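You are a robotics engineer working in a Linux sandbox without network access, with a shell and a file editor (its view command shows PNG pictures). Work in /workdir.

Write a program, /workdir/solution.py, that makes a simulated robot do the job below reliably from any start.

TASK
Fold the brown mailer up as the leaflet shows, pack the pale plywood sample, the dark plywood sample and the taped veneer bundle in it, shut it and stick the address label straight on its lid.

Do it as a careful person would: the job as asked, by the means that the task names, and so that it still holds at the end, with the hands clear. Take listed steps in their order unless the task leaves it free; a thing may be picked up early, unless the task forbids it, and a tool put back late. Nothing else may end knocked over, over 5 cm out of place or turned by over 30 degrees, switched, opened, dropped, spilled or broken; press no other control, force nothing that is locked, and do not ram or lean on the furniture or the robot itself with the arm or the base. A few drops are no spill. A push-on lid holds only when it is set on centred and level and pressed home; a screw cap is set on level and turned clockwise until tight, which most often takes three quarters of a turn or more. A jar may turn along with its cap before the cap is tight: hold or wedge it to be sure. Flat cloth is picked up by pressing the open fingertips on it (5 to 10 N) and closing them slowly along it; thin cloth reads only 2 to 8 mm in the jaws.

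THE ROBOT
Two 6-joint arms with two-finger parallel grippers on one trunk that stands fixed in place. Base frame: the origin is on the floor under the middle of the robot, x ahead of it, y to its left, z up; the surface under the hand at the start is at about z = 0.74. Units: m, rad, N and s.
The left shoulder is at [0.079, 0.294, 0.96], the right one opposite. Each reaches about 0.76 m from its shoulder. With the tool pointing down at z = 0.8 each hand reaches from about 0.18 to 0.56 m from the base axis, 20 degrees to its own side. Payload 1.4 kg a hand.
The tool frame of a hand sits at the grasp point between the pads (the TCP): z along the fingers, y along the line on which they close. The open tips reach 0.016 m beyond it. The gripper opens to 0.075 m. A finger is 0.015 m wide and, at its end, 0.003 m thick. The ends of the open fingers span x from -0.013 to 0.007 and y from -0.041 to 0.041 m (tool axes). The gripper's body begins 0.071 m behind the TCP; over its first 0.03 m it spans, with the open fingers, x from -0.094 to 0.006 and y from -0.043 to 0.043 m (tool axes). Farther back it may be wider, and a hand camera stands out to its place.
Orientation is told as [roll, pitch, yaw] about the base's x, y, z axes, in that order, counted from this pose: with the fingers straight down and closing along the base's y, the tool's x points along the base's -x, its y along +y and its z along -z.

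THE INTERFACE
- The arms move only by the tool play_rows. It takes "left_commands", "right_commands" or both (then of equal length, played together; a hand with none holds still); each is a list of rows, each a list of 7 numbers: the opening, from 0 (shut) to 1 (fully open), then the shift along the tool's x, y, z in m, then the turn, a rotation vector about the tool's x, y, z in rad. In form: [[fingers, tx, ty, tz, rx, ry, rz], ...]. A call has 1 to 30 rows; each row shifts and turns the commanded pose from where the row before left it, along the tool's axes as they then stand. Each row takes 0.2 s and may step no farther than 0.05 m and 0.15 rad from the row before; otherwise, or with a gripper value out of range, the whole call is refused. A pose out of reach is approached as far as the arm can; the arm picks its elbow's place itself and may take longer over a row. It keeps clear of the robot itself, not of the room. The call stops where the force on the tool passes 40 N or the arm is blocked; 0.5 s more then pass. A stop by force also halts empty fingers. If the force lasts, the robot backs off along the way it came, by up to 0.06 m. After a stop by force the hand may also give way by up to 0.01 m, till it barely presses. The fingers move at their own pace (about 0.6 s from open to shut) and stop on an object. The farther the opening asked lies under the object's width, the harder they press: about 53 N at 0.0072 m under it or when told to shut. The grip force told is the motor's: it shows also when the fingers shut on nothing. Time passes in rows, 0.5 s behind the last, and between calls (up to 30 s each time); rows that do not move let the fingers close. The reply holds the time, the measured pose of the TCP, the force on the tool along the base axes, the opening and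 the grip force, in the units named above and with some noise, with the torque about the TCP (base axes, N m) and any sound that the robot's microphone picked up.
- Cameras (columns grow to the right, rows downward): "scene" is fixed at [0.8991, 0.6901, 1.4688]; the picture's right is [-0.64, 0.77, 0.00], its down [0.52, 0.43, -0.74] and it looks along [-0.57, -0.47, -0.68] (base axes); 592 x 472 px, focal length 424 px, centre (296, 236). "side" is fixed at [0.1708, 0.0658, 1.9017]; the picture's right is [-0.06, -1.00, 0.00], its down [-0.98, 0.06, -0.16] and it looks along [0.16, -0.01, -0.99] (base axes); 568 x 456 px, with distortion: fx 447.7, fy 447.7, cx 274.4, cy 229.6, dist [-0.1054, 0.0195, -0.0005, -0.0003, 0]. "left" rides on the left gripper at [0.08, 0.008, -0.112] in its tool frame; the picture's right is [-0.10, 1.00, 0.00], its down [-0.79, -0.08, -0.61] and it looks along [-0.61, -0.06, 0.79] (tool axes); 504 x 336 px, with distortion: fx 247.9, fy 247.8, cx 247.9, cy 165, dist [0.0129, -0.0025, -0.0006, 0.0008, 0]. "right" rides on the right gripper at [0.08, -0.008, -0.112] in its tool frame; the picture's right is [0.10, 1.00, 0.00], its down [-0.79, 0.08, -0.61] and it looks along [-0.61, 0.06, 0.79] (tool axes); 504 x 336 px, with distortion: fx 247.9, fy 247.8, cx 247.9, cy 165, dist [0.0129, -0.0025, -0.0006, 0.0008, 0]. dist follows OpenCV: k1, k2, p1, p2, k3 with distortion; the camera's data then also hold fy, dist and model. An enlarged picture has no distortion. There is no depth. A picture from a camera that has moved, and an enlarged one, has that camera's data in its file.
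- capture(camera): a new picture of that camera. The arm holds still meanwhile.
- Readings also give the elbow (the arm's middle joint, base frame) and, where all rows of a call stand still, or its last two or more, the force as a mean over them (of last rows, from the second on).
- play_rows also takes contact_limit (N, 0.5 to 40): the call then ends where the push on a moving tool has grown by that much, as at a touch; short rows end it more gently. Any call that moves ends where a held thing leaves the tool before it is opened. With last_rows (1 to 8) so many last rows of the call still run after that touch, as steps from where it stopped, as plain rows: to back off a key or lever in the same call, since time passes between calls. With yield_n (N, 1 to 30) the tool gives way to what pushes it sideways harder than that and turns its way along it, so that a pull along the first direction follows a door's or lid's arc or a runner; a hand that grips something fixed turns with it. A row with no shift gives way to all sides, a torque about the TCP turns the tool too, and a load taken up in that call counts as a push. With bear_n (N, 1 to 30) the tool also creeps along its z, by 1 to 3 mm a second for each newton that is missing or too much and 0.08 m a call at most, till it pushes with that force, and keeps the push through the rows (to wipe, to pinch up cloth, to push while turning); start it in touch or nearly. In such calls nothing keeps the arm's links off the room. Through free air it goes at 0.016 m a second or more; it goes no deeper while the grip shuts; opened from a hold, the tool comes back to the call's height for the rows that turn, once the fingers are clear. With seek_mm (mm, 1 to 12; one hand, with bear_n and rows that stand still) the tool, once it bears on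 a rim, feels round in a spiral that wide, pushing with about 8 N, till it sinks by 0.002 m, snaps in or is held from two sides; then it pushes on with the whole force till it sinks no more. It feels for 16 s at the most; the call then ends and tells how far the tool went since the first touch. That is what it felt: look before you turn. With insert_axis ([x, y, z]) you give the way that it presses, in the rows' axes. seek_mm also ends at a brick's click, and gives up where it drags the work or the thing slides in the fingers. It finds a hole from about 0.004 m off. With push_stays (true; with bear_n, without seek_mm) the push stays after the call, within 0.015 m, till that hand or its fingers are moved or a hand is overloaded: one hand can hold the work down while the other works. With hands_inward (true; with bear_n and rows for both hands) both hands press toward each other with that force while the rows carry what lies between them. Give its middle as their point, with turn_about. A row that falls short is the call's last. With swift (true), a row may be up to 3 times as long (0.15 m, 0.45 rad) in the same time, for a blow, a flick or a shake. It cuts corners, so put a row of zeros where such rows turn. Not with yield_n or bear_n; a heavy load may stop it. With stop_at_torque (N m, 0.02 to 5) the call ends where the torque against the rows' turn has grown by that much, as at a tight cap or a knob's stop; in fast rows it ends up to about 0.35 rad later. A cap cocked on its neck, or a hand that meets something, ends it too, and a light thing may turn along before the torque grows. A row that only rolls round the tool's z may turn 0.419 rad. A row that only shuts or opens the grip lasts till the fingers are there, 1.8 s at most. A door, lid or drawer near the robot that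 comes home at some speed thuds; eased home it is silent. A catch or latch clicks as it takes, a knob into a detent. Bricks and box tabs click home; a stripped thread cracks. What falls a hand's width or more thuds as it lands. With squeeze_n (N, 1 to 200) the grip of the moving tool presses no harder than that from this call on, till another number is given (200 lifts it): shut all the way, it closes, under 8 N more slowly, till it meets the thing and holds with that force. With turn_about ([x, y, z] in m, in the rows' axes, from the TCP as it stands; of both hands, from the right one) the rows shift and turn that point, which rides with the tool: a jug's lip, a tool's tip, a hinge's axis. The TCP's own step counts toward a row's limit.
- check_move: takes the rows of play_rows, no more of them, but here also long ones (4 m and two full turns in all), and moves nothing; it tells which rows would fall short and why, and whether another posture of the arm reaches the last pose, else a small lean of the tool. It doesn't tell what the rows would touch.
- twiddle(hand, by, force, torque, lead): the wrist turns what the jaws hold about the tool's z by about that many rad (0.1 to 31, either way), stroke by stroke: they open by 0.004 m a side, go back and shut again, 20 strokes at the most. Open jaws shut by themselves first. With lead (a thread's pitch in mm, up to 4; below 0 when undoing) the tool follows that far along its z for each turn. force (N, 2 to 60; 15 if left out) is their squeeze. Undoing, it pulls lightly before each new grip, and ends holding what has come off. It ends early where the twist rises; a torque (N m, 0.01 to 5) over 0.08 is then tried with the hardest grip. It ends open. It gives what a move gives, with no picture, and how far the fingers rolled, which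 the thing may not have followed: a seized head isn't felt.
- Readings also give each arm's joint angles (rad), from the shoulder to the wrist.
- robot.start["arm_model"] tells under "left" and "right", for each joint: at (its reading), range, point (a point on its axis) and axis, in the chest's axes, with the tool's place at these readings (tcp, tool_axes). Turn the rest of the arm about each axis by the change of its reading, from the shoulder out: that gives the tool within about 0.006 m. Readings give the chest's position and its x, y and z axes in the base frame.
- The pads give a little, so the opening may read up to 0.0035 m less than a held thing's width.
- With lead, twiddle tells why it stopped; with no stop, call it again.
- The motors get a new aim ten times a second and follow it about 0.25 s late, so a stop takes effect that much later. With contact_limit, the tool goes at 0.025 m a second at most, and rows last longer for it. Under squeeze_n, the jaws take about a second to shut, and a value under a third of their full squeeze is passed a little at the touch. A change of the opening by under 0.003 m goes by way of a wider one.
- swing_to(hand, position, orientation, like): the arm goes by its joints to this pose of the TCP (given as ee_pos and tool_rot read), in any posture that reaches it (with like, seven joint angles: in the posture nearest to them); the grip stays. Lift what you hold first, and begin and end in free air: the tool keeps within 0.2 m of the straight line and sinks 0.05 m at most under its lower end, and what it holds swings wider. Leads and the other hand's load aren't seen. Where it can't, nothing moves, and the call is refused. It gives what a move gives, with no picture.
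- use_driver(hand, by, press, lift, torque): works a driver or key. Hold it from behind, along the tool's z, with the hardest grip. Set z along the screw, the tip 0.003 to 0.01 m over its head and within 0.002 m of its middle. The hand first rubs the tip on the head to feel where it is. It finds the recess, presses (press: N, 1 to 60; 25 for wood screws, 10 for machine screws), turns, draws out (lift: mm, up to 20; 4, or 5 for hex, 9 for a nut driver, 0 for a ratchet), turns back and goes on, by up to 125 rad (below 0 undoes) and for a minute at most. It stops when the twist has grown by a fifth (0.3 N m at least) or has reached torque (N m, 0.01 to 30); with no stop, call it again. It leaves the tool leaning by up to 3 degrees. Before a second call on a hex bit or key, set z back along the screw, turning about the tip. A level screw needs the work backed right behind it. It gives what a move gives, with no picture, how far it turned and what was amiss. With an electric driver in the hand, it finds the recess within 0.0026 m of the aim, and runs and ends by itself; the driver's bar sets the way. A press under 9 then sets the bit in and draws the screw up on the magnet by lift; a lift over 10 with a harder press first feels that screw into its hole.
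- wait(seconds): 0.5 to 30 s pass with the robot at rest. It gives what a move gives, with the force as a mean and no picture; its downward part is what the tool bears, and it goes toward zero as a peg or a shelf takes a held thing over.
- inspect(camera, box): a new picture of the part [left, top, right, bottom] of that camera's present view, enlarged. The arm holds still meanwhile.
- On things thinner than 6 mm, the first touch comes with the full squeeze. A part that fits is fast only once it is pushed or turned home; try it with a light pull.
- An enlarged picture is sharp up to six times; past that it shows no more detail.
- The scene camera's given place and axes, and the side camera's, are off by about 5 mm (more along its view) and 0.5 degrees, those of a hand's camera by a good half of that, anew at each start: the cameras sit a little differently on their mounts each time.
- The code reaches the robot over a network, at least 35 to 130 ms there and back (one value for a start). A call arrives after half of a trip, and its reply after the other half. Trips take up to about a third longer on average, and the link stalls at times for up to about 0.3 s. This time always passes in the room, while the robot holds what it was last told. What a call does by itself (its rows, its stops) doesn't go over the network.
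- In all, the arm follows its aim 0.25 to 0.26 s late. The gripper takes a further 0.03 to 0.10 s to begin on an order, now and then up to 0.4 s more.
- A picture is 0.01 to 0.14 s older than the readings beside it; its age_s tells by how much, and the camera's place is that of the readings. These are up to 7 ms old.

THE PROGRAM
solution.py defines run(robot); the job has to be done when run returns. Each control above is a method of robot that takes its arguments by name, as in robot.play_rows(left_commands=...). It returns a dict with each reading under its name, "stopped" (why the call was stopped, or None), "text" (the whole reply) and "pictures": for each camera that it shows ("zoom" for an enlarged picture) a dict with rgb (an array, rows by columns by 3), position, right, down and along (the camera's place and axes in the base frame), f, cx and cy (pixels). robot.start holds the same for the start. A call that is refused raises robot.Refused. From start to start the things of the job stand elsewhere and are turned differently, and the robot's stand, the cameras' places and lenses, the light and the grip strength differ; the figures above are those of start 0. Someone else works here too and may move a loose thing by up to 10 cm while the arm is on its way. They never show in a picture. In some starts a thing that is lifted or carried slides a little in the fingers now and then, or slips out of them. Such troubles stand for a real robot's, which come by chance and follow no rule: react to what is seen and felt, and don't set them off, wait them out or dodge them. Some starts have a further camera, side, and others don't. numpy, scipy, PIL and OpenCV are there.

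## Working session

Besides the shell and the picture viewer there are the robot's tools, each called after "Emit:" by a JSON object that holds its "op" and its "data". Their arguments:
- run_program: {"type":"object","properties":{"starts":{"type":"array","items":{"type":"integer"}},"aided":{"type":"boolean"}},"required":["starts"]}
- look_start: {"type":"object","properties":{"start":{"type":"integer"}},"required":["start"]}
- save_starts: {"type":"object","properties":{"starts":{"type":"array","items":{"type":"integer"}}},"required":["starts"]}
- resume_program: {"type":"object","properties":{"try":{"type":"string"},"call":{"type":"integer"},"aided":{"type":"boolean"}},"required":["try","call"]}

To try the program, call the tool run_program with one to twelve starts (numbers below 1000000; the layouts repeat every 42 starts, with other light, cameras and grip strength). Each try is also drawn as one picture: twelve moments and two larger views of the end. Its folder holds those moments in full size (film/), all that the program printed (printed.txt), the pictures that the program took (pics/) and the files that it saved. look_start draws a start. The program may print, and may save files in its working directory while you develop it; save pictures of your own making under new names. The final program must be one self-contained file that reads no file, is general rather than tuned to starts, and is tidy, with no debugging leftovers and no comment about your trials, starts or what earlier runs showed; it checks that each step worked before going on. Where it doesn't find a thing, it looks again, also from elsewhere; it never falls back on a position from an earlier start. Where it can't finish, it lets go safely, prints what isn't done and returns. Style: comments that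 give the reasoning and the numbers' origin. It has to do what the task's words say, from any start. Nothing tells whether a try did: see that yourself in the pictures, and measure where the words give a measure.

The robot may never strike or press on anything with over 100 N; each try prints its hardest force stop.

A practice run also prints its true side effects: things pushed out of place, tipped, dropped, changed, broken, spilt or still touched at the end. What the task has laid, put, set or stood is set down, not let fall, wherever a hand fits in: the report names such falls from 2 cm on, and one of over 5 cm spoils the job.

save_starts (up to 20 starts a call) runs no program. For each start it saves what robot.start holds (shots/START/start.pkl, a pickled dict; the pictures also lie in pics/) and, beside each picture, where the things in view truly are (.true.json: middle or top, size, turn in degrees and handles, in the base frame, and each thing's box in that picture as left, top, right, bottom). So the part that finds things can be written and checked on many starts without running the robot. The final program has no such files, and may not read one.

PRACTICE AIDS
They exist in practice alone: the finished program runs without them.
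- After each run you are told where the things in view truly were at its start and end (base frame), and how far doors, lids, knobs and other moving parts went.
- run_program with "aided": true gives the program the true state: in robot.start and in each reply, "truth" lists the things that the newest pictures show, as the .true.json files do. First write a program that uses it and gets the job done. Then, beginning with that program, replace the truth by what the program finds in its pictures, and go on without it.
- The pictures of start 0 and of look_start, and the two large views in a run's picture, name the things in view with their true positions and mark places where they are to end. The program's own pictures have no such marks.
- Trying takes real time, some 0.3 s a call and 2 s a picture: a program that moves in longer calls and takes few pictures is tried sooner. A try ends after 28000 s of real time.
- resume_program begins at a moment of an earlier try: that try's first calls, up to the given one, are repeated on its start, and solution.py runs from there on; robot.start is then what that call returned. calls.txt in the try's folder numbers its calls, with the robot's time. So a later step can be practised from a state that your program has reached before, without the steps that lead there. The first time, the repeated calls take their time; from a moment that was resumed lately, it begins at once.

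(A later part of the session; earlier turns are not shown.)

```bash
cd /workdir && head -c 29000 src/ops.py
```

```text
STIFF={'fw':.45,'bw':.5,'l':.45,'tf':.43,'fe':.145,'be':.145,'ow':.3,'wt':.3,'iw':.3,'lw':.27}
def stiffness(n): return STIFF.get(n) or STIFF[n[1:]]
def moment(n,th,rest): return 1000*stiffness(n)*rad(max(0,min(th-rest,.36*th+10)))
def sprung(th): return max(0,min(.6*th,.75*(th-18)))
def bent(ang,**k): return dict(ang,**k)
class Hinge:
    """the crease of panel n, abreast of its point x, y"""
    def __init__(s,ang,n,x,y):
        parent,at,out,_=PANELS[n]; R,t=fold(ang)[parent]; s.r=(A([x,y])-at)@out; s.name=n; s.x,s.y=x,y
        s.c=R@[*(A([x,y])-s.r*A(out)),1.5]+t; s.e=R@[*out,0]; s.n=R[:,2]
    def out(s,th): return s.e*np.cos(rad(th))+s.n*np.sin(rad(th))
    def at(s,th,r,off): return s.c+r*s.out(th)-(off+1.5)*s.out(th+90)
    def polar(s,p,off):
        a,b=(p-s.c)@s.e,(p-s.c)@s.n; r=np.hypot(a,b); return (deg(np.arctan2(b,a)+np.arcsin(min(1,(off+1.5)/r)))+90)%360-90,r
def between(x,xs,Rs):
    u=np.interp(x,xs,range(len(xs))); i=min(int(u),len(xs)-2); return Rs[i]@expm((u-i)*logm(Rs[i].T@Rs[i+1]))
def grab(b,h,w,N=12):
    """takes hold of a handle, sets its wall upright and leans on it"""
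    (above,_),(at,_),*way=w.path(b.ang,0)[:-2]; travel(b,h,above,28); b.go({h:at},v=14); b.grip(h,0,hold=3,squeeze_n=50); b.show('grab',[h]); b.held[h]=w,dict(b.ang)
    if w.n=='fw': return b.go({h:[at.but(g=0,F=-6*Z),way[-1][0].but(F=-N*Z)]},v=8,w=.06,tag='handle')
    for g,ang in way:
        th=ang['bw']; _,y,z=g.p-[0,61.5,1.5]; M=moment('bw',th,b.ang['bw'])+30*np.cos(rad(th))-80; down=np.clip(M/max(-y,1),4,11 if y<2 else 5)
        b.go({h:g.but(F=[0,-np.clip((M+down*y)/z,0,.35*down+1.5),-down])},v=6,w=.06,tag='erect')
    if N: b.go({h:g.but(F=-N*Z)},tag='handle',hold=1)
def backed(b,h,g,far):
    """the goal g drawn back along the fingers, or more upward where the arm can't follow that"""
    home=b.M.T@unit([60,-300*h,TABLE]-b.c); ways=[g.by(*far*unit(d)) for d in(-g.R[:,2],Z-g.R[:,2],Z,Z+.5*home,Z+home)]; R=b.M@g.R
    return max(ways,key=lambda e:min(.05,b.arm[h].solve(b.c+b.M@e.p-R@e.pt,R,ik(h,b.c+b.M@e.p-R@e.pt,R)[0])[1]))
def hold(b,h,g,N=19):
    if hasattr(g,'handle'): return grab(b,h,g.handle)
    travel(b,h,backed(b,h,g,45),g.g); b.go({h:g.by(0,0,10)}); b.go({h:g.by(0,0,0)},v=6); b.go({h:g.but(F=-N*Z)},tag='hold')
def unhold(b,h,far=45,fast=False):
    """a wall that nothing holds fast is eased back to where it rests, since it overshoots if it snaps back"""
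    if h in b.held:
        w,before=b.held.pop(h); angs=w.eased(before)[:1 if fast else 3]
        b.go({h:[w.goal(e,F=-3*Z) for e in angs]},v=7,w=.07,tag='ease'); b.go({h:w.goal(angs[-1],28)},rows=4,squeeze_n=200); return b.go({h:w.goal(angs[-1],28,55)},v=20)
    g=b.goal(h).but(F=0*Z); b.go({h:[g,backed(b,h,g,far)]})
def park(b,*hands):
    for h in hands or sorted(NAME,key=lambda h:-b.at(h)[2]):
        if np.abs(b.arm[h].q-WATCH).max()>.001: travel(b,h,WATCH,75)
        if b.arm[h].astray or np.abs(b.arm[h].qm-b.arm[h].q).max()>.02: b.anchor(h)
def alone(b,h):
    """the other hand gets out of the way of one that works alone"""
    if np.abs(b.arm[-h].q-AWAY).max()>.001: travel(b,-h,AWAY,75)
def sweep(b,h,p,Rs,offs,rest,step,most):
    """carries the finger round the crease. The arm is soft, so it leans on with most of the crease's force, and adds what its lag shows to be missing"""
    H=p.H; aimed=None; th=p.ths[0]; extra=0; along=lambda a,v:np.interp(a,p.ths,v); shift=lambda a:A([along(a,v) for v in p.shifts.T])
    for i in range(24):
        th,r=H.polar(b.at(h)-shift(th if aimed is None else aimed),along(th+step/2,offs))
        if th>p.ths[-1]-2: break
        if aimed is not None:
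            lag=aimed-th
            if extra>=most and lag>.8*asked: break
            extra=np.clip(extra+.02*most*(lag-1)*r/50,-.3*most,most)
        aimed=min(th+step,p.ths[-1]+2); asked=aimed-th; mid=(th+2*aimed)/3; want=along(aimed,p.radii)
        F=(.75*moment(H.name,aimed,rest)/want+extra)*(H.out(mid+90)-H.out(mid)*np.tan(rad(12*np.clip((r-want)/5+1,0,1.6))))
        b.go({h:G(H.at(aimed,r+np.clip(want-r,-5,3),along(aimed,offs))+shift(aimed),between(aimed,p.ths,Rs),0,F)},v=8,tag=f'{H.name}{th:.0f}r{r:.0f}x{extra:.0f}')
    return th
class Push:
    """a fold by one finger tip: the way in, the sweep from first to goal with the tip at the panel's points spot(angle), and the way back out"""
    def __init__(s,b,n,spot,first,goal,enter,leave,also=(),along=lambda th:{}):
        s.H=Hinge(b.ang,n,*spot(first)); s.k=len(enter); s.ths=np.linspace(first,goal,int((goal-first)/24)+2); s.axis=np.cross(s.H.e,s.H.n)
        hinges=[Hinge(bent(b.ang,**along(th)),n,*spot(th)) for th in s.ths]; s.radii=[e.r for e in hinges]; s.shifts=A([e.c-s.H.c for e in hinges])
        s.after=bent(b.ang,**{n:max(sprung(goal),b.ang[n]) if goal>100 else goal-6}); back=np.linspace(goal,s.after[n],4)[1:]
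        at=lambda th,gap,where:Contact(n,*where,bent(b.ang,**{n:th},**along(th)),gap,also,most=np.interp(th,[60,110],[30,13]) if also else 13)
        s.stages=enter+[at(th,0,spot(th)) for th in s.ths]+[at(th,gap,spot(goal)) for th,gap in zip(back,(1,2,10))]+leave(s.after)
def plan_push(b,pushes,near):
    best=(np.inf,)
    for p in pushes: best=team(b,p.stages,(lambda P,o:near(P,o,p)) if callable(near) else near,best)
    if len(best)==1: return best
    return *best,[p for p in pushes if p.stages is best[3]][0]
def pause(b,seconds):
    while seconds>0: b.last={**b.last,**b.r.wait(seconds=min(30,seconds))}; seconds-=30
    b.truth()
def push(b,pushes,near,step=11,most=7,dwell=0,lift=0):
    plan=(np.inf,)
    for ways in pushes:
        if len(plan)==1: plan=plan_push(b,ways,near)
    yield plan[0]
    cost,h,g,stages,goals,p=plan; n=p.H.name; rest=b.ang[n]; j=p.k+len(p.ths); log('plan',n,round(cost,1),NAME[h],p.H.x,'hold',getattr(g,'handle',g.p),g.R[:,2].round(1),g.g)
    travel(b,h,goals[0],0); hold(b,-h,g)
    if lift: e=g.handle.goal(bent(b.ang,fw=84)); b.go({-h:[e,e.by(0,0,lift)]},v=8,w=.07,tag='lift')
    for i,(s,e) in enumerate(zip(stages[1:p.k+1],goals[1:]),1):
        if lift and i==p.k: b.go({-h:[g.handle.goal(bent(b.ang,fw=87)),g.but(g=0,F=-12*Z)]},v=6,w=.07,tag='lower')
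        if e.p[2]<9 and not isinstance(s,Contact): b.exact(h,e,1.5,v=15,tag='in')
        else: b.go({h:e.but(F=.6*s.n*moment(n,s.ang[n],rest)/norm(e.p-p.H.c)) if isinstance(s,Contact) else e},v=10 if isinstance(s,Contact) else 20,tag='in')
    sweep(b,h,p,[e.R for e in goals[p.k:j]],[s.off(e.R[None])[0] for s,e in zip(stages[p.k:j],goals[p.k:])],rest,step,most)
    pause(b,dwell); b.show('top'); F=b.goal(h).F
    b.go({h:[e.but(F=u*norm(F)*s.n) for e,s,u in zip(goals[j:j+3],stages[j:],(.35,.12,0))]},v=9,tag='out'); b.go({h:goals[j+3:]},v=25); unhold(b,-h); b.ang=bent(b.ang,**{n:p.after[n]})
def front_pushes(b,goal=140):
    r=b.ang['fw']; a=bent(b.ang,fw=max(r,14)); out=[]
    for x in(45,-45,22,-22,68,-68):
        enter=[Stage([x,-142,60],b.ang),Stage([x,-138,8],b.ang),Stage([x,-119,6.5+max(0,r-20)*.6],a,{'fw':12})] if r<40 else [Stage([x,-135,80],b.ang),Contact('fw',x,-108,b.ang,14)]
        out.append(Push(b,'fw',lambda th:(x,np.interp(th,[32,70,100,140],[-114,-108,-108,-114])),max(r+8,32) if r<40 else r,goal,enter,lambda e:[Stage([x,-105,100],e)]))
    return out
def flat_ear_pushes(b,n,goal=145):
    s=1 if n[0]=='r' else -1; r=b.ang[n]; out=[]
    for y in(88,):
        enter=[Stage([s*190,y,60],b.ang),Stage([s*176,y,11],b.ang),Stage([s*145,y,11],bent(b.ang,**{n:max(r,25)}),{n:30})]
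        out.append(Push(b,n,lambda th:(s*np.interp(th,[30,70],[143,145]),y),max(r+8,30),goal,enter,lambda e:[Stage([s*135,y,100],e)]))
    return out
def plan_erect(b,n):
    """the wrist can't follow the wall through a right angle, so it takes two or three strokes"""
    for stroke in(60,52,44):
        ang=bent(b.ang,fw=87,tilt=0); stages=[]; starts=[]
        while ang['bw']<47:
            top=min(90,ang['bw']+stroke); more=handle_stages(ang,*by_ear(n,top)); more[0].fresh=True; starts.append(len(stages)); stages+=more; ang=bent(ang,bw=sprung(top))
        plan=team(b,stages,by_front(87))
        if plan[0]<25: return *plan[:3],[plan[4][i] for i in starts]
    return np.inf,
def erect(b,n,dwell=14):
    """raises the back wall by its ear n while the other hand holds the front wall"""
    plan=plan_erect(b,n); yield plan[0]
    cost,h,g,strokes=plan; log('plan erect',round(cost,1),NAME[h],[e.handle for e in strokes],'hold',g.handle); travel(b,h,strokes[0],28); hold(b,-h,g); guess=bent(b.ang,fw=87,tilt=0)
    for e in strokes:
        b.ang=dict(guess); grab(b,h,e.handle,0); pause(b,dwell); b.show('top'); unhold(b,h); guess['bw']=sprung(e.handle.up['bw'])
    unhold(b,-h); b.ang=bent(guess,bw=.8*guess['bw'])
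def ear_pushes(b,n,goal=150):
    """the finger slides down the ear as it folds it, which draws the wall in; a level finger would push the wall back out"""
    s=1 if n[0]=='r' else -1; k=1 if n[1]=='b' else -1; r=b.ang[n]; out=[]
    for y in((80,) if k>0 else(88,98)):
        H=Hinge(b.ang,n,s*150,k*y); clear=lambda e:Stage(H.at(e[n],H.r+12,28)+45*Z,e)
        out.append(Push(b,n,lambda th:(s*150,k*np.interp(th,[70,goal],[y,75])),r,goal,[clear(b.ang),Contact(n,s*150,k*y,b.ang,16)],lambda e:[clear(e)]))
    return out
def near_hinge(P,o,p):
    d=P-p.H.c; lever=np.abs(d@p.axis)/o; return np.where(lever<1.65,7*lever**2,np.inf)+norm(d[:,:2],axis=1)/80+abs(o-60)/20
def ear_pose(way,t,o,y,F=0,bend=0):
    s,k,cam,beta=way; out=k*Y; R0=frame(-Z*np.cos(rad(beta))-cam*X*np.sin(rad(beta)),cam*X); Q=rot(rot(k*X,t)@Y,-s*bend); crease=A([s*100,k*y,1.5])
    return G(crease+Q@[s*22,0,1.2+5*np.sin(rad(beta))],Q@rot(k*X,t)@R0,o,-F*Z,TIP-Y*np.sign(R0[:,1]@out)*(o/2+1.2))
def ear_stages(b,n,top):
    k=1 if n=='bw' else -1; rest=b.ang[n]; t0=max(-2.4,rest-20); ways=[(s,k,cam,beta) for s in(1,-1) for cam in(1,-1) for beta in(20,26,32,38)]; like=A([((w[3]-28)/12)**2+b.shun.get(w[:3],0) for w in ways])
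    touch={e+p:45 for e in'rl' for p in(n[0]+'e','ow','lw')}; stages=[Posed([ear_pose(w,t0,70,58).by(0,0,45+rest*.6) for w in ways],b.ang,touch,like)]
    return ways,stages+[Posed([ear_pose(w,t,o,y) for w in ways],bent(b.ang,**{n:max(rest,t+rest-max(t0,0))}),touch) for t,o,y in[(t0,70,58)]+[(t,55,63) for t in np.linspace(t0,top,5)[1:]]]
def plan_ear(b,n):
    best=(np.inf,)
    for top in(60,50,40):
        ways,stages=ear_stages(b,n,top); k=ways[0][1]; plan=team(b,stages,lambda P,o:norm((P-[0,k*30,0])[:,:2],axis=1)/60+abs(o-56)/20)
        if plan[0]+(60-top)/4<best[0]: best=plan[0]+(60-top)/4,plan[1],plan[2],ways[stages[0].goals.index(plan[4][0])],top
        if best[0]<(70-top)/4+2: break
    return best
def take_ear(b,h,way,rest,top):
    """pinches an ear up off the table, clamps it edge to edge and tilts it, and its wall with it, to top"""
    a=b.arm[h]; P=lambda *e:ear_pose(way,*e); up=rot(way[1]*X,rest)@Z
    for i,dip in enumerate((-3.6,-2.5,-4.1,-3)):
        t=dip if rest<5 else rest-4
        b.go({h:P(t,69,58).by(*12*up)}); b.exact(h,P(t,69,57).by(0,0,4),v=5); b.go({h:P(t,69,57,6)},rows=2)
        b.go({h:P(t,60,58,8)},rows=2,squeeze_n=10); b.go({h:P(t,62,58,8).but(g=52)},tag='shut'); t+=7
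        b.go({h:P(t,a.opening,121-a.opening,8).but(g=50)},w=.035,tag='tilt'); b.go({h:P(t,55,64.6,5).but(g=43)},rows=3,hold=1,squeeze_n=35,tag='clamp')
        for goal in np.linspace(t,top,int((top-t)/15)+2)[1:]:
            if a.opening<49: break
            b.go({h:P(goal,55,64.6-goal/20,5).but(g=43).by(0,0,goal/40)},w=.05,tag='tilt'); t=goal
        log('EAR',i,a.opening)
        if a.opening>49: return
        drop_ear(b,h,way,t,20)
    b.shun[way[:3]]=b.shun.get(way[:3],0)+3; raise Short('ear slips')
def drop_ear(b,h,way,t,far=55):
    if b.arm[h].opening>49: b.go({h:ear_pose(way,t,55,64.6,0,13).but(g=43).by(0,0,1.5)},w=.07,tag='bend')
    e=ear_pose(way,t,62,63,0,13*(b.arm[h].opening>49)).by(0,0,1.5); b.go({h:e},squeeze_n=200,tag='open'); b.go({h:e.but(p=e.p-20*e.R[:,2])},v=8,tag='off'); b.go({h:e.but(p=e.p-far*e.R[:,2])})
def raise_by_ear(b,n,dwell=20):
    plan=plan_ear(b,n); yield plan[0]
    cost,h,g,way,top=plan; log('plan ear',n,round(cost,1),NAME[h],way,top,'hold',g.p,g.R[:,2].round(1),g.g); rest=b.ang[n]
    travel(b,h,ear_pose(way,0,70,58).by(0,0,45+rest*.6),70); hold(b,-h,g); take_ear(b,h,way,rest,top); pause(b,dwell); t=.55*top-3
    b.go({h:ear_pose(way,t,55,63,2).but(g=43).by(0,0,1.5)},w=.07,tag='back'); drop_ear(b,h,way,t); unhold(b,-h); b.ang=bent(b.ang,**{n:.45*top})
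def some(P): return P[np.linspace(0,len(P)-1,5).astype(int)]
def haul(b,P):
    """slides the flat blank along the poses P by one of its ears"""
    best=(np.inf,)
    for n in('bw','fw'):
        ways,stages=ear_stages(b,n,max(12,b.ang[n]+10)); last=stages[-1]
        for h in NAME:
            cost=lambda b,s:rate(b,h,A([g.p+g.R@(TIP-g.pt) for g in s.goals]),A([g.R for g in s.goals]),s.opening,s.ang,s.touch)
            c=stages[0].like+np.max([cost(b,s)[2] for s in stages],0)
            if c.min()>=best[0]: continue
            qs,_,cs=zip(*[cost(moved(b,p),last) for p in some(P)])
            c=c+np.max([*cs,cost(moved(b,P[-1]),stages[0])[2]],0)+np.where(np.abs(np.diff(qs,axis=0)).max((0,2))>1.5,np.inf,0)
            if c.min()<best[0]: best=c.min(),h,ways[c.argmin()],b.ang[n]
    yield best[0]
    cost,h,way,rest=best; top=max(12,rest+10); log('plan haul',round(cost,1),NAME[h],way,P[0],P[-1]); alone(b,h); travel(b,h,ear_pose(way,0,70,58).by(0,0,45+rest*.6),70); take_ear(b,h,way,rest,top)
    g=ear_pose(way,top-4,55,64).but(g=43).by(0,0,4); b.go({h:[b.into(g,p) for p in P]},v=15,w=.07,tag='haul',tries=0); b.set(*P[-1]); drop_ear(b,h,way,top-8)
def moved(b,pose): c=copy.copy(b); c.set(*pose); return c
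RAISE=((15,4,4,45,55,1.2),(35,6,6,45,55,1.5),(60,7,6,45,55,1.7),(80,7,6,45,55,2),(90,8,7,45,55,2.5))
ROLL=((90,28,12,42,55,3),(90,52,13,38,48,3.5),(90,74,13,35,40,4),(90,90,15,33,32,5),(90,90,35,35,22,4.5),(90,90,55,39,12,4),(90,89,72,43,4,3.5),(90,78,93,45,0,3.5),(90,74,104,45,0,3))
class Flap:
    """stages of a hand at side flap n. The inner finger pushes the inner wall at r from its crease, and the outer finger comes to back the outer wall"""
    def __init__(s,b,n,handle):
        s.n=n; s.s=1 if n=='r' else -1; s.ways=[(beta,cam,y) for beta in(0,10,20,30,40) for cam in(-1,1) for y in(0,-12,-22)]; s.stages=[]; s.now=bent(b.ang,**handle[1])
    def add(s,x,z,t,o,ang,F=(0,0)):
        goals=[]
        for beta,cam,y in s.ways:
            R=rot(Y,s.s*t)@rot(X,beta)@frame(-Z,cam*Y); goals.append(G([s.s*x,y,z],R,o,[s.s*F[0],0,F[1]],TIP-Y*np.sign(s.s*R[0,1])*o/2))
        s.stages.append(Posed(goals,ang,{s.n+k:70 for k in('ow','wt','iw','fe','be')},A([(beta/30)**2+abs(y+10)/24 for beta,_,y in s.ways])/10))
    def push(s,ow,wt,iw,r,t,f,gap=0):
        ang=bent(s.now,**{s.n+k:a for k,a in zip(('ow','wt','iw'),(ow,wt,iw))}); R,t0=fold(ang)[s.n+'iw']; x,_,z=(R@[s.s*(173.1+r),0,-1.5-gap]+t0)*[s.s,1,1]
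        across=105+np.interp(wt+iw,[65,87,105],[7,3,0])-x; t=max(t,(wt+iw<100)*min(55,deg(np.arctan2(z-46,across))))
        s.add(x,z,t,(ow>85)*np.clip(across/np.cos(rad(t)),0,75),ang,f*(R[:,2]*[s.s,1,1])[::2])
def raise_flap(b,n,lift=34):
    """the mailer is lifted by its front wall, so that a finger gets under the flat flap"""
    handle=by_front(87); f=Flap(b,n,handle); x,_,z=on(f.now,n+'iw',f.s*235.8,0,0)*[f.s,1,1]; z=max(12,z-20)
    for e in((x+30,z+45,50),(x+20,z+2,55),(x-14,z,55)): f.add(*e,0,f.now)
    for e in RAISE[:3]: f.push(*e)
    f.push(28,3,3,45,55,0); f.push(28,3,3,90,55,0,8); plan=team(b,f.stages,handle); yield plan[0]
    cost,h,g,_,goals=plan; log('plan raise',n,round(cost,1),NAME[h],'hold',g.handle)
    travel(b,h,goals[0],0); hold(b,-h,g); g=g.but(g=0); b.go({-h:[g,g.by(0,0,lift)]},v=8,tag='lift')
    b.go({h:goals[1]},v=15); b.go({h:goals[2]},v=6,tag='under'); b.go({-h:[g,g.but(F=-13*Z)],h:goals[3]},v=6,tag='lower')
    b.go({h:goals[4:6]},v=10,tag='raise'); b.go({h:goals[6:]},v=15,tag='out'); unhold(b,-h); b.ang=bent(b.ang,**{n+'ow':26})
REROLL=((90,72,56,45,18,4),(90,78,72,45,8,4))+ROLL[-2:]
def roll_stages(b,n,handle,dr=-12):
    f=Flap(b,n,handle); ow,wt,iw=(b.ang[n+k] for k in('ow','wt','iw'))
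    if wt<25:
        f.push(ow,wt,iw,90,55,0,15); f.push(ow,wt,iw,45,55,0,15)
        for e in RAISE:
            if e[0]>ow: f.push(*e)
        for e in ROLL: f.push(*e[:3],e[3]+dr*(e[2]<60),*e[4:])
    else:
        for th,r,t,o,back,F in((ow,50,55,75,60,0),(ow,50,55,75,10,0),((ow+90)/2,48,55,75,0,1.5),(90,46,55,75,0,3),(90,42,40,68,0,3)):
            ang=bent(f.now,**{n+'ow':th}); x,_,z=on(ang,n+'ow',f.s*(103.3+r),0,0)*[f.s,1,1]+rot(Y,t)@[-o,0,back]; f.add(x,z,t,o,ang,-F*A([np.sin(rad(th)),-np.cos(rad(th))]))
        f.push(90,wt+5,iw+5,45 if iw>30 else 35,27,3)
        for e in REROLL if iw>30 else ROLL:
            if e[1]+e[2]>min(wt+iw+15,160): f.push(*e[:3],e[3]+dr*(e[2]<56),*e[4:])
    ang=f.stages[-1].ang; f.add(94,20,0,14,ang); f.add(88,85,0,24,ang); f.add(97.5,80,0,0,ang)
    return f.stages
def roll(b,n,dr=-12,squeeze=60):
    other='rl'[n=='r']; handle=by_front(87) if b.ang[other+'ow']>80 else by_ear(other+'be'); stages=roll_stages(b,n,handle,dr); plan=team(b,stages,handle); state=lambda tag:log(tag,b.clicks-clicks,[b.real[n+k] for k in('ow','wt','iw')],b.real['bw'],b.real['fw'],a.opening)
    yield plan[0]
    cost,h,g,_,goals=plan; log('plan roll',n,round(cost,1),NAME[h],goals[-1].p,goals[-1].R[:,2],goals[-1].R[:,0],'hold',g.handle); clicks=b.clicks; a=b.arm[h]
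    travel(b,h,goals[0],goals[0].g); hold(b,-h,g); b.go({h:goals[1]},v=15,squeeze_n=12); dF=0*Z; path=goals[2:-3]
    for i,e in enumerate(path,len(ROLL)-len(path)):
        for k in range(1+2*(i>1)):
            b.go({h:e.but(F=e.F+dF)},v=8,w=.07,tag=f'roll{i}'); free=[i<5,1,1]; need=b.need(h)*free; dF=dF*free+.6*need; dF*=min(1,6/(norm(dF)+1e-6))
            if norm(need)<1.5: break
        if b.at(h,e.pt)[2]>e.p[2]+15: raise Short('the fingers are caught on the side wall')
    shut,up,over=goals[-3:]
    for k in range(4):
        b.go({h:shut.but(g=0)},rows=3,hold=6,squeeze_n=squeeze if k<2 else 60); b.show('shut'); state('SHUT')
        if a.opening<13: break
        b.go({h:shut.but(g=a.opening+4)},hold=1); state('EASED')
    doubled=6<a.opening<13
    for press,squeeze in((9,10),(16,18),(20,30))*doubled:
        b.go({h:shut.but(g=0)},hold=3,squeeze_n=squeeze); b.go({h:[shut.by(0,y,-z,g=0,F=-press*Z) for y,z in((8,2),(-8,4),(0,6))]},v=4,tag='slide'); state('SLID')
        if b.clicks>clicks: break
    b.go({h:shut.but(p=b.at(h,shut.pt))}); b.grip(h,24,squeeze_n=200); state('OPEN'); b.go({h:up},v=20,tag='up'); b.truth()
    if doubled and b.clicks==clicks:
        b.exact(h,over); b.go({h:over.by(0,0,-13)},v=5); b.go({h:over.by(0,0,-14,F=-22*Z)},tag='press'); pause(b,3); state('PRESSED'); b.go({h:[over.by(0,0,-13),over.by(0,0,15)]})
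    unhold(b,-h,fast=b.clicks>clicks); state('ROLLED')
    if b.clicks>clicks: b.latched.add(n); b.ang=bent(b.ang,bw=84,fw=87,tilt=0,**{n+k:a for k,a in LATCHED.items()})
    else: b.ang=bent(b.ang,**{n+'ow':52,n+'wt':60,n+'iw':50})
def carry(b,P):
    """one hand takes the front wall from above and slides the mailer along the poses P"""
    Rw,t=fold(b.ang)['fw']; up=-Rw[:,1]; touch={'fw':60}
    goals=[G(Rw@[u,-103,1.5]+t,rot(Rw[:,2],beta)@frame(-up,cam*Rw[:,0]),26) for u in(30,-30) for beta in range(-50,51,10) for cam in(1,-1)]; best=(np.inf,)
    for h in NAME:
        p=A([g.p for g in goals]); R=A([g.R for g in goals]); c=np.abs(R[:,:,2]@X); qs,_,cs=zip(*[rate(moved(b,pose),h,p,R,26,b.ang,touch) for pose in some(P)])
        c=c+np.max([*cs,*(rate(moved(b,pose),h,p-50*R[:,:,2],R,26,b.ang,touch)[2] for pose in P[[0,-1]])],0)+np.where(np.abs(np.diff(qs,axis=0)).max((0,2))>1.5,np.inf,0)
        if c.min()<best[0]: best=c.min(),h,goals[c.argmin()]
    yield best[0]
    c,h,g=best; log('plan carry',round(c,1),h,g.p,g.R[:,2],P[0],P[-1]); above=g.by(*-50*g.R[:,2]); alone(b,h); travel(b,h,above,g.g); b.go({h:g},v=12); b.grip(h,0,hold=3,squeeze_n=30); b.show('held')
    b.go({h:[b.into(g.but(g=0),p) for p in P]},v=15,w=.07,tag='carry',tries=0); b.set(*P[-1]); b.grip(h,g.g,squeeze_n=200); b.go({h:above},v=20,tag='up')
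def cheapest(b,h,ways,like,touch):
    """ways[k][i] is the goal of way k at moment i; gives the cost of each way"""
    cost=A(like,float)
    for goals,t in zip(zip(*ways),touch): cost=cost+rate(b,h,A([g.p+g.R@(TIP-g.pt) for g in goals]),A([g.R for g in goals]),goals[0].g,b.ang,t)[2]
    return cost
SAMPLES=('first','second','third')
GRIPS=[(G([u,0,4+5*abs(np.sin(rad(beta)))],rot(Y,beta)@frame(-Z,cam*X),72),(beta/30)**2+abs(u)/15) for beta in range(-54,55,9) for cam in(1,-1) for u in(0,-14,14,-28,28)]
def note(b,n,pose): b.things[n]=A(pose); b.blocks[n]=Block([*pose[:2],TABLE+9],pose[2],SAMPLE)
def takes(b,n):
    """for each hand the grips on sample n and their cost; the jaws may meet it askew, since it turns straight as they shut"""
    ways=[(i,b.into(g.but(R=rot(Z,skew)@g.R),b.things[n]),c+(skew/10)**2) for i,(g,c) in enumerate(GRIPS) for skew in(0,-14,14,-26,26)]; free={n:40,'table':15}
    return {h:(ways,cheapest(b,h,[[g,g.by(0,0,50)] for _,g,_ in ways],[c for *_,c in ways],[free]*2)) for h in NAME}
def plan_transfer(b,n,places):
    best=(np.inf,); free={n:40,'table':15}
    for h,(ways,first) in takes(b,n).items():
        for k in sorted(first.reshape(len(GRIPS),-1).argmin(1)+np.arange(0,len(ways),len(ways)//len(GRIPS)),key=first.item):
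            if first[k]>=best[0]: break
            i,take,_=ways[k]; puts=[b.into(GRIPS[i][0],(*pose[:2],pose[2]+turn)).by(0,0,z,g=56) for pose,z,_ in places for turn in(0,180)]
            c=first[k]+cheapest(b,h,[[g,g.by(0,0,35),g.by(0,0,100-g.p[2])] for g in puts],[c for *_,c in places for _ in'ab'],[{**free,'base':15}]*3)
            if c.min()<best[0]: best=c.min(),h,take,puts[c.argmin()],places[c.argmin()//2]
    return best
def seek(b,n,views):
    """looks for sample n in these views and notes where it is; gives how far that is from where it was, or None"""
    others=[p for k,p in b.things.items() if k not in(n,'label',*b.packed)]
    found=[p for p,_ in find_samples(views,footprint(b,4)) if all(norm((p-e)[:2])>40 for e in others)]
    for p in sorted(found,key=lambda p:norm((p-b.things[n])[:2])):
        p,share=max((fit_sample(views,p+u*rot(Z,p[2])@X) for u in(0,-20,20)),key=lambda e:e[1]); d=p-b.things[n]; log('seek',n,p,round(share,2))
        if share>.35: p[2]-=180*round(d[2]/180); note(b,n,p); return norm([*d[:2],.6*((d[2]+90)%180-90)])
def search(b,n):
    """looks for a sample that isn't where it was: round that place, then all over the table"""
    park(b)
    for spots in([b.things[n][:2]],[(x,y) for y in(430,200,-200,-430) for x in(330,540)]):
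        if seek(b,n,[snap(b,c) for c in b.fixed]+list(gazes(b,spots,380))) is not None: return
    raise Short('a sample is nowhere to be seen')
def rake(b,n):
    """a sample that lies too far to be gripped is drawn in by its end with the shut fingers"""
    pose=b.things[n]; ways=[]; like=[]
    for h in NAME:
        toward=unit([60-pose[0],-300*h-pose[1],0]); M=rot(Z,pose[2]); end=max((M@[u,v,0] for u in(-36,36) for v in(-24,24)),key=lambda e:-e@toward); at=b.M.T@([*pose[:2],TABLE+8]+end-b.c); d=b.M.T@toward
        az=deg(np.arctan2(-d[1],-d[0])); tries=[G(at-24*d,aim(t,az+a,r),0) for t in(10,20,30,38,46) for a in(0,-30,30) for r in(0,180,90,-90)]
        for g in tries: ways.append((cheapest(b,h,[[g.by(0,0,45),g,g.by(*85*d)]],[0],[{n:30,'table':15},{n:30,'table':15},{n:999,'table':15}])[0]+3*(1+g.R[2,2]),h,g,d))
    cost,h,g,d=min(ways,key=lambda e:e[0]); log('plan rake',cost)
    if cost==np.inf: raise Short('a sample lies out of reach')
    alone(b,h); travel(b,h,g.by(0,0,45),0); b.go({h:[g,g.by(*85*d)]},v=10,tag='rake'); b.go({h:g.by(*78*d+50*Z)})
def transfer(b,n,places):
    """takes sample n across its width and sets it down at the best of these places (pose, height above the table, cost)"""
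    for attempt in range(10):
        plan=plan_transfer(b,n,places)
        if len(plan)==1:
            if min(c.min() for _,c in takes(b,n).values())<np.inf: raise Short('no hand can carry a sample to its place')
            rake(b,n); search(b,n); continue
        cost,h,take,put,(pose,z,_)=plan; a=b.arm[h]; before=b.things[n]; log('transfer',n,round(cost,1),NAME[h],before,take.R[:,2],put.p); alone(b,h); travel(b,h,take.by(0,0,50),72)
        shift=seek(b,n,[snap(b,NAME[h])])
        if shift is None: search(b,n)
        if shift is None or shift>6: continue
        take=take.by(*b.M.T@[*(b.things[n]-before)[:2],0]); b.exact(h,take.by(0,0,24),2,v=15); b.go({h:take},v=15,tag='at'); b.grip(h,40,hold=3,squeeze_n=30); b.show('held')
        try:
            if not 43<a.opening<52: raise Short('the sample is not between the jaws')
            b.go({h:take.by(0,0,85,g=40)},v=25,tries=0); del b.blocks[n]; travel(b,h,put.by(0,0,95-z),load=58); b.exact(h,put.by(0,0,12,g=40),2,v=25,tries=0)
            if a.opening<43: raise Short('the sample slipped out')
        except Short as e:
            log('RETRY',e); note(b,n,[*(b.c+b.M@b.at(h))[:2],before[2]]); g=b.goal(h); b.go({h:[g.but(g=72),g.by(0,0,max(0,90-g.p[2]),g=72)]},squeeze_n=200); search(b,n); continue
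        b.go({h:put.but(g=40,F=-2*Z)},v=6,tag='down'); b.grip(h,58,squeeze_n=200); b.go({h:put.by(0,0,95-z,g=58)},v=25,tag='up')
        note(b,n,pose); return b.M.T@([*pose[:2],TABLE+z]-b.c)
    raise Short('a sample could not be picked up')
def outline_of(ang): return np.vstack([EDGE_AT[EDGE_PANEL==i][::3]@R.T+t for i,(R,t) in enumerate(list(fold(ang).values()))])
def routes(b):
    """ways to slide the mailer to poses that leave it room, the likelier ones first (Dijkstra on a lattice of poses); the first way is to stay"""
    step=A([20,20,6]); now=A([*b.c[:2],b.yaw]); lo=np.minimum(np.ceil(([320,-180,-140]-now)/step),0); hi=np.maximum(np.floor(([500,290,-40]-now)/step),0); yield now[None]
    P=now+step*np.stack(np.meshgrid(*map(np.arange,lo,hi+1),indexing='ij'),-1); E=outline_of(b.ang); cells=GRID+(TABLE+10)*Z
    def gap_to(names):
        gaps=np.min([b.blocks[n].away(cells) for n in names]+[999+0*cells[...,0]],0); gaps=gaps-CELL*cv2.distanceTransform((gaps==0).astype(np.uint8),cv2.DIST_L2,5)
        return np.stack([lookup(gaps,P[:,:,k,None,:]*[1,1,0]+E@rot(Z,P[0,0,k,2]).T).min(-1) for k in range(P.shape[2])],-1)
    gap=gap_to(set(b.blocks)-set(SAMPLES)); loose=sum(gap_to([n])<30 for n in SAMPLES if n in b.blocks); toll=1+loose+(np.maximum(30-gap,0)/6)**2
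    index=np.arange(gap.size).reshape(gap.shape); graph=[]
    for d in A(list(np.ndindex(3,3,3)))[14:]-1:
        i,j=(index[tuple(slice(max(0,e),n+min(0,e)) for e,n in zip(s*d,gap.shape))].ravel() for s in(1,-1)); graph.append((norm(d)*(toll.flat[i]+toll.flat[j])/2,i,j))
    w,i,j=map(np.concatenate,zip(*graph)); start=index[tuple((-lo).astype(int))]; far,back=dijkstra(coo_matrix((w,(i,j)),shape=(gap.size,)*2),False,start,True)
    P=P.reshape(-1,3); gap=(gap+0*loose).ravel(); home=((P[:,0]-430)/30)**2+(P[:,1]/150)**2+((np.abs(P[:,2]+90)-16)/11)**2
    cost=home+far/15+.4*np.ravel(loose)+(np.maximum(70-gap,0)/25)**2+np.where(gap<14,np.inf,0); cost[np.abs((P-now)/step).max(1)<1.5]=np.inf
    for _ in range(70):
        way=[cost.argmin()]
        if cost[way[0]]>40: return
        cost[np.abs((P-P[way[0]])/step/[1,2,1]).max(1)<1.4]=np.inf
        while way[-1]!=start: way.append(back[way[-1]])
        W=P[way[::-1]]; W[1:-1]=(W[:-2]+W[1:-1]+W[2:])/3; yield W
def slide(b,way):
    """moves the mailer along this way, as far as one grip can take it"""
    for end in sorted({max(2,round(len(way)*u)) for u in(1,.8,.6,.45,.3,.15)},reverse=True):
        step=(carry if b.ang['fw']>55 else haul)(b,way[:end])
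        if next(step)<12: return next(step,None)
    raise Short('no hand can slide the mailer')
def gaze(b,h,p,far,slant=25):
    """points the hand's camera at the place p (base frame) from this far, as steeply as the arm can; p comes to lie clear of the fingers in the picture"""
    Rm,pm=mount(h); R=b.M.T@POSES; ray=R@Rm@unit([0,-.1,1]); tips=b.M.T@(p-b.c)-far*ray+R@(TIP-pm); steep=deg(np.arccos(-ray[:,2])); k=np.flatnonzero(steep<50)
    q,B,c=rate(b,h,tips[k],R[k],75,b.ang); ok=c<np.inf
    if not ok.any(): raise Short('no view')
    c[ok]+=crowd(apart(B[ok],b.balls(-h)))+cramp(room(b,B[ok],b.ang)/2); c+=(steep[k]/slant)**2+(norm(q-b.arm[h].q,axis=1)/2.5)**2; i=k[c.argmin()]; travel(b,h,G(tips[i],R[i],75),75)
def gazes(b,spots,far):
    """pictures of these places on the table, each by the hand on that side"""
    for x,y in spots:
        h=LEFT if y>0 else RIGHT
        try: gaze(b,h,A([x,y,TABLE]),far)
        except Short: continue
        yield snap(b,NAME[h])
def snap(b,cam,part=None):
    """a picture with the camera's place corrected and the arms masked; with part, an enlargement that holds these points"""
    if part is not None:
        v=View(b.cams[cam]); h=RIGHT if cam=='right' else LEFT; a=b.arm[h]; size=A(v.rgb.shape[1::-1])
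        U=v.pixel(part,v.moved(b.fixed[cam]) if cam in b.fixed else true_camera(h,
```

```bash
cd /workdir && tail -c +29001 src/ops.py; cat src/end.py; cat src/geo.py
```

```text
a.qm,a.play,a.cal)); lo=np.clip(U.min(0),0,size-60); hi=np.clip(U.max(0),lo+59,size-1)
        b.last={**b.last,**b.r.inspect(camera=cam,box=[int(e) for e in(*lo,*hi)])}; pic=b.last['pictures']['zoom']
    else: b.last={**b.last,**b.r.capture(camera=cam)}; pic=b.last['pictures'][cam]
    b.truth(); v=View(pic); v.pic=pic
    for h,a in b.arm.items():
        a.read(b.last)
        if cam==NAME[h]: v.q=read_joints(v,h); v.play=a.play; v.R,v.p=true_camera(h,v.q,a.play,a.cal)
    if cam in b.fixed: v.R,v.p=v.moved(b.fixed[cam])
    if part is not None: v.spread=np.r_[[rad(.08)]*3,1,1,1] if cam in b.fixed else np.r_[[rad(.2)]*3,1.5,1.5,1.5]
    mask_arms(v,{h:(a.qm+a.cal[:6],a.opening,a.cal[25:28]) for h,a in b.arm.items()}); return v
def clasp(n,way,ang,o=0,back=0,F=(0,0,0)):
    """the jaws across panel n: their tips at its point, pointing along d in its plane"""
    at,d,cam=way; R,t=fold(ang)[n]; z=R@d; u=cam*R[:,2]; return G(R@[*at,1.5]+t-back*z,np.c_[np.cross(u,z),u,z],o,F)
def wing_pushes(b,n,goal=160):
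    """the finger takes the wing low down, where it has little leverage on the lid's crease"""
    s=1 if n[0]=='r' else -1; r=b.ang[n]; out=[]; drawn=lambda u:{'l':b.ang['l']+(11 if u>0 else 7)*u,'bw':b.ang['bw']+max(0,u)*(91-b.ang['bw'])/2}
    for x,y in((137,180),):
        H=Hinge(b.ang,n,s*x,y); clear=lambda e:Stage(H.at(e[n],H.r+30,28)+25*Z,e)
        out.append(Push(b,n,lambda th:(s*x,y),r,goal,[clear(b.ang),Contact(n,s*x,y,b.ang,16)],lambda e:[clear(e)],along=lambda th:drawn(np.cos(rad(th))*min(1,(th-r)/20))))
    return out
def tuck_ways():
    return [(((s*x,y),[-s*np.sin(rad(lean)),-np.cos(rad(lean)),0],cam),(lean/90)**2) for lean,x,y in((0,0,260),(10,20,260),(20,25,261),(30,30,262),(40,36,263),(50,42,264),(60,48,266)) for s in(1,-1) for cam in(1,-1)]
def twist_stages(b,n,ways,path):
    ways,like=zip(*ways); angs=[b.ang]
    for k in path:
        a,e=angs[-1],bent(angs[-1],**k); m=int(max(abs(e[j]-a[j]) for j in k)/25)+1
        angs+=[{j:a[j]+(e[j]-a[j])*i/m for j in a} for i in range(1,m+1)]
    stage=lambda ang,*k:Posed([clasp(n,w,ang,*k) for w in ways],ang,{n:90},A(like)/6)
    return [stage(b.ang,28,62),stage(b.ang,28)]+[stage(a,3) for a in angs[1:]]+[stage(angs[-1],18),stage(angs[-1],18,62)]
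def plan_twist(b,n,ways,path,near=None):
    stages=twist_stages(b,n,ways,path)
    if near: return team(b,stages,near)
    best=(np.inf,)
    for h in NAME:
        options=choices(b,h,stages); cost,goals=chain(options) if options else(np.inf,0)
        if cost<best[0]: best=cost,h,None,stages,goals
    return best
def twist(b,n,ways,paths,near=None,press=0,dwell=14):
    """grips panel n and turns it about its creases; the first of the paths that the arm can follow is taken"""
    for path in paths:
        plan=plan_twist(b,n,ways,path,near)
        if len(plan)>1: break
    yield plan[0]
    cost,h,g,stages,goals=plan; log('plan twist',n,round(cost,1),NAME[h],path,goals[1].p,goals[1].R[:,2],goals[1].R[:,0],g and g.p); alone(b,h); travel(b,h,goals[0],28)
    if g: hold(b,-h,g)
    b.go({h:goals[1]},v=12,tag='at'); b.grip(h,0,hold=3,squeeze_n=45); b.show('held')
    for i in range(2,len(goals)-2):
        before,now,after=(s.ang for s in stages[i-1:i+2]); b.go({h:goals[i].but(g=0,F=-press*fold(now)['l'][0][:,1])},v=10,w=.08,tag='twist')
        if any(before[k]<now[k]>after[k] for k in now): pause(b,dwell); b.show('top')
    b.go({h:goals[-3].but(g=0)}); b.go({h:goals[-2]},hold=2,squeeze_n=200,tag='open'); b.go({h:goals[-1]},v=15,tag='off')
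    if g: unhold(b,-h)
    b.ang=stages[-1].ang
def near_middle(P): return norm(P[:,:2],axis=1)/50
def bearing(l,closing,inward):
    """the force that shuts the lid, and as much toward its hinge as the table's friction takes: this keeps the fold between the jaws"""
    F=.72*moment('l',l,0)/95*closing; return F+inward*min(6,(.38*(2-F[2])-F[1])/max(inward[1]+.38*inward[2],.1))
def close_stages(b,rB=83):
    """the open jaws straddle the lid's front edge, one tip on the lid and one on the tuck flap"""
    ways=[(x,lean,cam,more) for x in(0,35,-35) for lean in(0,15,-15,30,-30,40,-40) for cam in(1,-1) for more in(0,8)]; like=A([(lean/30)**2+abs(x)/50+more/16 for x,lean,_,more in ways]); stages=[]
    touch={'l':70,'tf':70}
    def add(th,phi,r,t,back=0,wider=0,press=0):
        ang=bent(b.ang,l=th,tf=phi,fw=90,bw=np.interp(th-b.ang['l'],[0,25],[b.ang['bw'],85])); T=fold(ang); goals=[]; nl=T['l'][0][:,2]; nt=T['tf'][0][:,2]
        for x,lean,cam,more in ways:
            R=rot(X,t+more)@rot(Y,lean)@frame(-Z,cam*X); u=R[:,1]*np.sign(R[1,1]); clear=abs(np.sin(rad(lean)))*5
            if press: p=on(ang,'l',x,124.3+r,-clear); o=wider; F=press*nl
            else:
                B=on(ang,'tf',x,244.2+r,-clear); inward=-T['l'][0][:,1]; o=(on(ang,'l',0,200,-clear)-B)@nl/(u@nl); p=B+o*u
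                F=nt*.68*moment('tf',phi,b.ang['tf'])/r if wider else bearing(th,nl,inward); o=min(75,o+wider); p=B+o*u+inward*3*(START%2)*(not wider)
            goals.append(G(p-back*R[:,2],R,o,F*(not back),TIP+(R.T@u)*o/2))
        stages.append(Posed(goals,ang,touch,like/10))
    th,phi=b.ang['l'],b.ang['tf']; lean=lambda l:max(0,l-27,th-8); add(th,phi,45,lean(0),40,20); add(th,phi,45,lean(0),8,20)
    for l,f,r,wider in((3,65,45,16),(6,85,45,12),(10,102,44,6),(16,112,43,0),(30,114,42,0),(42,114,41,0),(52,114,40,0),(60,114,40,0),(67,114,38,0),(72,112,34,0)):
        if f>phi: l=max(l,th+l/3); add(l,f,r,lean(l),0,wider)
    for l,r,t,o in((72,rB+4,30,44),(72,rB+3,15,48),(74,rB,15,75),(78,rB-3,15,75),(83,rB-5,15,75),(89,rB-5,15,75)): add(l,90,r,t,0,o,4)
    add(90,90,rB-5,5,45,75,1)
    return stages
def solo_plan(b,stages):
    best=(np.inf,)
    for h in NAME:
        options=choices(b,h,stages); cost,goals=chain(options) if options else(np.inf,0)
        if cost<best[0]: best=cost,h,None,stages,goals
    return best
def close(b):
    plan=solo_plan(b,close_stages(b)); yield plan[0]
    cost,h,_,stages,goals=plan; log('plan close',round(cost,1),NAME[h],goals[4].p,goals[4].R[:,2],[round(g.g) for g in goals]); alone(b,h); travel(b,h,goals[0],goals[0].g); b.go({h:goals[1]},v=12,tag='at'); dF=0*Z
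    for i,(s,e) in enumerate(zip(stages[2:],goals[2:-1])):
        inward=-fold(s.ang)['l'][0][:,1]*(s.ang['tf']>110)
        for k in range(3):
            b.go({h:e.but(F=e.F+dF)},v=7,w=.07,tag=f'close{i}'); new=dF+.6*b.need(h); new+=inward*(np.clip(new@inward,0,1)-new@inward); change=norm(new-dF); dF=new*min(1,5/(norm(new)+1e-6))
            if change<.35: break
    b.go({h:e.but(p=b.at(h,e.pt),F=-12*Z)},tag='press'); pause(b,15); b.show('pressed'); b.go({h:e.but(p=b.at(h,e.pt),F=0*Z)}); b.go({h:goals[-1]},v=10,tag='off'); b.ang=bent(b.ang,l=180-b.ang['bw'],tf=90)
def close_to_feeder(blocks):
    """the obstacles for a hand that takes the label: not the label, and the feeder without its margin"""
    f=copy.copy(blocks['feeder']); f.half=A([60,59,38],np.float32); return {n:f if n=='feeder' else k for n,k in blocks.items() if n!='label'}
LABEL_AT=A([20,8,65.]); SLOPES=(5,15,25,35,45,52)
def plan_lay(b,holds,like=0):
    """holds: the tool's axes in those of the label, and the middle of the label's far edge from the finger tips. That edge touches the lid first, and the hand
    comes down round it; the left hand will then pin the label. Gives the cost, the hold, the way down and the pin"""
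    ways=[]; touch={'l':20}
    for R,(u,L,_) in holds:
        for slope in SLOPES: ways.append([G(LABEL_AT+[-u,LABEL[1]-L*np.cos(a),L*np.sin(a)+up],rot(X,-slope)@R) for a,up in[(rad(slope),35)]+[(a,0) for a in rad(np.linspace(slope,3.5,5))]])
    like=(np.zeros((len(holds),1))+A(like).reshape(-1,1)+((A(SLOPES)-25)/18)**2).ravel(); c=cheapest(b,RIGHT,[[w[0],w[-1],w[-1].by(0,-45,40)] for w in ways],like,[touch]*3)
    p=np.tile(LABEL_AT+[0,22,3],(len(LEAN),1)); _,B,pins=rate(b,LEFT,p,LEAN,40,b.ang,touch); pins+=3*np.abs(LEAN[:,1,1])+4*(1+LEAN[:,2,2]); best=np.inf,
    for k in np.argsort(c)[:16]:
        if c[k]>=best[0]: break
        put=ways[k][-1]; total=c[k]+pins+crowd(apart(B,rate(b,RIGHT,put.p[None],put.R[None],0,b.ang,touch)[1][0]))
        if total.min()<best[0]: best=total.min(),k//len(SLOPES),ways[k],G(p[0],LEAN[total.argmin()],40)
    return best
def plan_label(b):
    """the right hand takes the label by its free end. The jaws bend it straight across its length, and peel it off in that line, so nothing twists it"""
    b=copy.copy(b); b.blocks=close_to_feeder(b.blocks); L=HELD+LABEL[1]; ways=[]; like=[]; grips=[(az,rot(Z,az)@aim(90,90,roll)) for az in range(-50,51,10) for roll in(90,-90)]
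    for az,R in grips:
        for slope in SLOPES:
            g=G([0,-HELD,LABEL_Z-TABLE],rot(X,-slope)@R,28); a=rad(max(slope,25)); peel=L*A([0,1-np.cos(a),np.sin(a)])
            ways.append([b.into(e,b.things['label']) for e in(g.by(*-35*R[:,2]),g,g.by(*.4*peel,g=0),g.by(*peel+35*Z,g=0))]); like.append(((slope-25)/18)**2+(az/28)**2)
    c=cheapest(b,RIGHT,ways,like,[{'feeder':20}]*4).reshape(len(grips),-1); cost,*rest=plan_lay(b,[(R,L*Y) for _,R in grips],c.min(1))
    return(cost,ways[rest[0]*len(SLOPES)+c[rest[0]].argmin()],*rest[1:]) if rest else(cost,)
def smooth(b):
    """the parted finger tips press the label on, from its middle toward its ends"""
    Rs=[R for R in LEAN if R[2,2]<-.8 and abs(R[0,1])>.9]; rows=(0,-18,-38,18,38); stage=lambda d,up:Posed([G(LABEL_AT+[0,d,up],R,44) for R in Rs],b.ang,{'l':20},A([6*(1+R[2,2])+20*abs(R[2,1]) for R in Rs]))
    cost,h,*rest=*solo_plan(b,[stage(0,41.5),stage(-38,2.5),stage(38,2.5)]),None
    if not h: raise Short('no hand can press the label on')
    g=rest[2][0].by(0,0,-40); log('plan smooth',cost,NAME[h],g.R[:,2]); alone(b,h); travel(b,h,g.by(0,0,40),44)
    for d in rows: b.go({h:[g.by(0,d,10),g.by(0,d,1),g.by(0,d,0,F=-10*Z)]},v=10,hold=1,tag='dab'); b.go({h:[g.by(0,d,1),g.by(0,d,10)]})
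    b.go({h:g.by(0,0,45)})
BOTH_WAYS=np.r_[np.eye(3),-np.eye(3)]
def held_label(b,slope):
    """how the label hangs in the right hand, as plan_lay takes it; slope is how it should hang"""
    g=G(b.c+b.M@b.at(RIGHT),b.M@rot(X,-slope)); part=g.p+HELD*g.R[:,1]+80*BOTH_WAYS; views=[snap(b,c,part) for c in(*b.fixed,'left')]; x,share=fit_sheet(views,g); log('SHEET',x,round(share,2))
    if share<.35: raise Short('the label is not in the fingers')
    left,right=(sheet(g,x,A([[-33,45,0],[33,45,0.]]))-g.p)@b.M; far=(left+right)/2; Q=frame(np.cross(right-left,far),right-left)
    return Q.T@b.axes(RIGHT),far@Q
def stick(b):
    h=RIGHT; plan=plan_label(b); b.blocks=close_to_feeder(b.blocks)
    if len(plan)==1: raise Short('no hand can bring the label to the lid')
    cost,(pre,take,*peel),way,pin=plan; log('plan label',round(cost,1),take.R[:,2],way[0].R[:,2],pin.R[:,2])
    travel(b,h,pre,28); b.go({h:take},v=10,tag='at'); b.grip(h,0,hold=4,squeeze_n=20); b.show('held'); b.go({h:peel},v=6,tag='peel'); travel(b,h,way[0],load=40); park(b,-h)
    for _ in range(2):
        b.exact(h,way[0],1.5,v=15,tag='hover'); better=plan_lay(b,[held_label(b,deg(np.arccos(abs(way[0].R[2,1]))))])
        if len(better)==1: break
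        *_,new,pin=better; turn=deg(norm(logm(way[0].R.T@new[0].R))); way=new; log('plan lay',round(better[0],1),round(turn),way[-1].p); b.go({h:way[0].by(0,0,10)},v=15)
        if turn<6: break
    b.exact(h,way[0].by(0,0,-25),1.5,v=10); b.go({h:way[1:]},v=6,tag='arc'); put=way[-1]
    hold(b,-h,pin,10); b.grip(h,10,hold=3); b.go({h:[put.by(0,-24,1,g=10),put.by(0,-40,4,g=10)]},v=3,tag='off'); unhold(b,-h); park(b,-h); b.go({h:put.by(0,-45,40,g=40)},tag='off'); b.stuck=True; smooth(b)
# ---- blank model (mm, box frame; origin on the table under the middle of the base) ----
def _mirror(half): return half+[(-x,y) for x,y in half[::-1]]
def _arc(cx,cy,r,a,b,n=4): return [(cx+r*np.cos(t),cy+r*np.sin(t)) for t in rad(np.linspace(a,b,n))]
PANELS={
 'base':(None,None,None,_mirror([(103.3,-61.5),(103.3,61.5)])),
 'fw':('base',(0,-61.5),(0,-1),_mirror([(0,-114.6),(7.8,-117.8),(11,-125.6),(101.2,-125.6),(101.2,-61.5)])[:-1]),
 'bw':('base',(0,61.5),(0,1),_mirror([(101.2,61.5),(101.2,124.3)])),
 'l':('bw',(0,124.3),(0,1),_mirror([(93.4,124.3),(93.4,244.2)])),
 'tf':('l',(0,244.2),(0,1),_mirror([(88.2,244.2)]+_arc(65.2,280.2,23,0,90))),
}
for _n,_s in (('r',1),('l',-1)):
    _m=lambda P,t=1:[(_s*x,t*y) for x,y in P]
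    _ear=[(100,66),(154.6,66),(158.6,70),(158.6,107.6),(133.4,121.2),(100,123.6)]
    PANELS[_n+'fe']=('fw',(_s*100,0),(_s,0),_m(_ear,-1))
    PANELS[_n+'be']=('bw',(_s*100,0),(_s,0),_m(_ear))
    PANELS[_n+'ow']=('base',(_s*103.3,0),(_s,0),_m([(103.3,-63.2),(166.3,-63.2),(166.3,63.2),(103.3,63.2)]))
    PANELS[_n+'wt']=(_n+'ow',(_s*166.3,0),(_s,0),_m([(166.3,-59),(173.1,-59),(173.1,59),(166.3,59)]))
    PANELS[_n+'iw']=(_n+'wt',(_s*173.1,0),(_s,0),_m([(173.1,-58.8),(235.8,-56.2),(235.8,56.2),(173.1,58.8)]))
    PANELS[_n+'lw']=('l',(_s*92,0),(_s,0),_m([(92,238.8),(147,220),(147,178.8),(132.6,155.6),(120.6,140.8),(110.6,133.6),(100.6,129.6),(92,128.4)]))
def fold(ang):
    """rotation and shift that take each flat panel's points to where they are at these crease angles"""
    return _fold(tuple(ang.items()))
@lru_cache(4096)
def _fold(angles):
    T={}; ang=dict(angles)
    for n,(par,at,out,_) in PANELS.items():
        if par is None: R=rot(-X,ang.get('tilt',0)); h=A([0,61.5,1.5]); T[n]=R,h-R@h; continue
        h=A([at[0],at[1],1.5]); R=rot([out[1],-out[0],0],ang.get(n,0)); Rp,tp=T[par]
        T[n]=(Rp@R,Rp@(h-R@h)+tp)
    return T
def on(ang,n,x,y,z=1.5): R,t=fold(ang)[n]; return R@A([x,y,z])+t
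```

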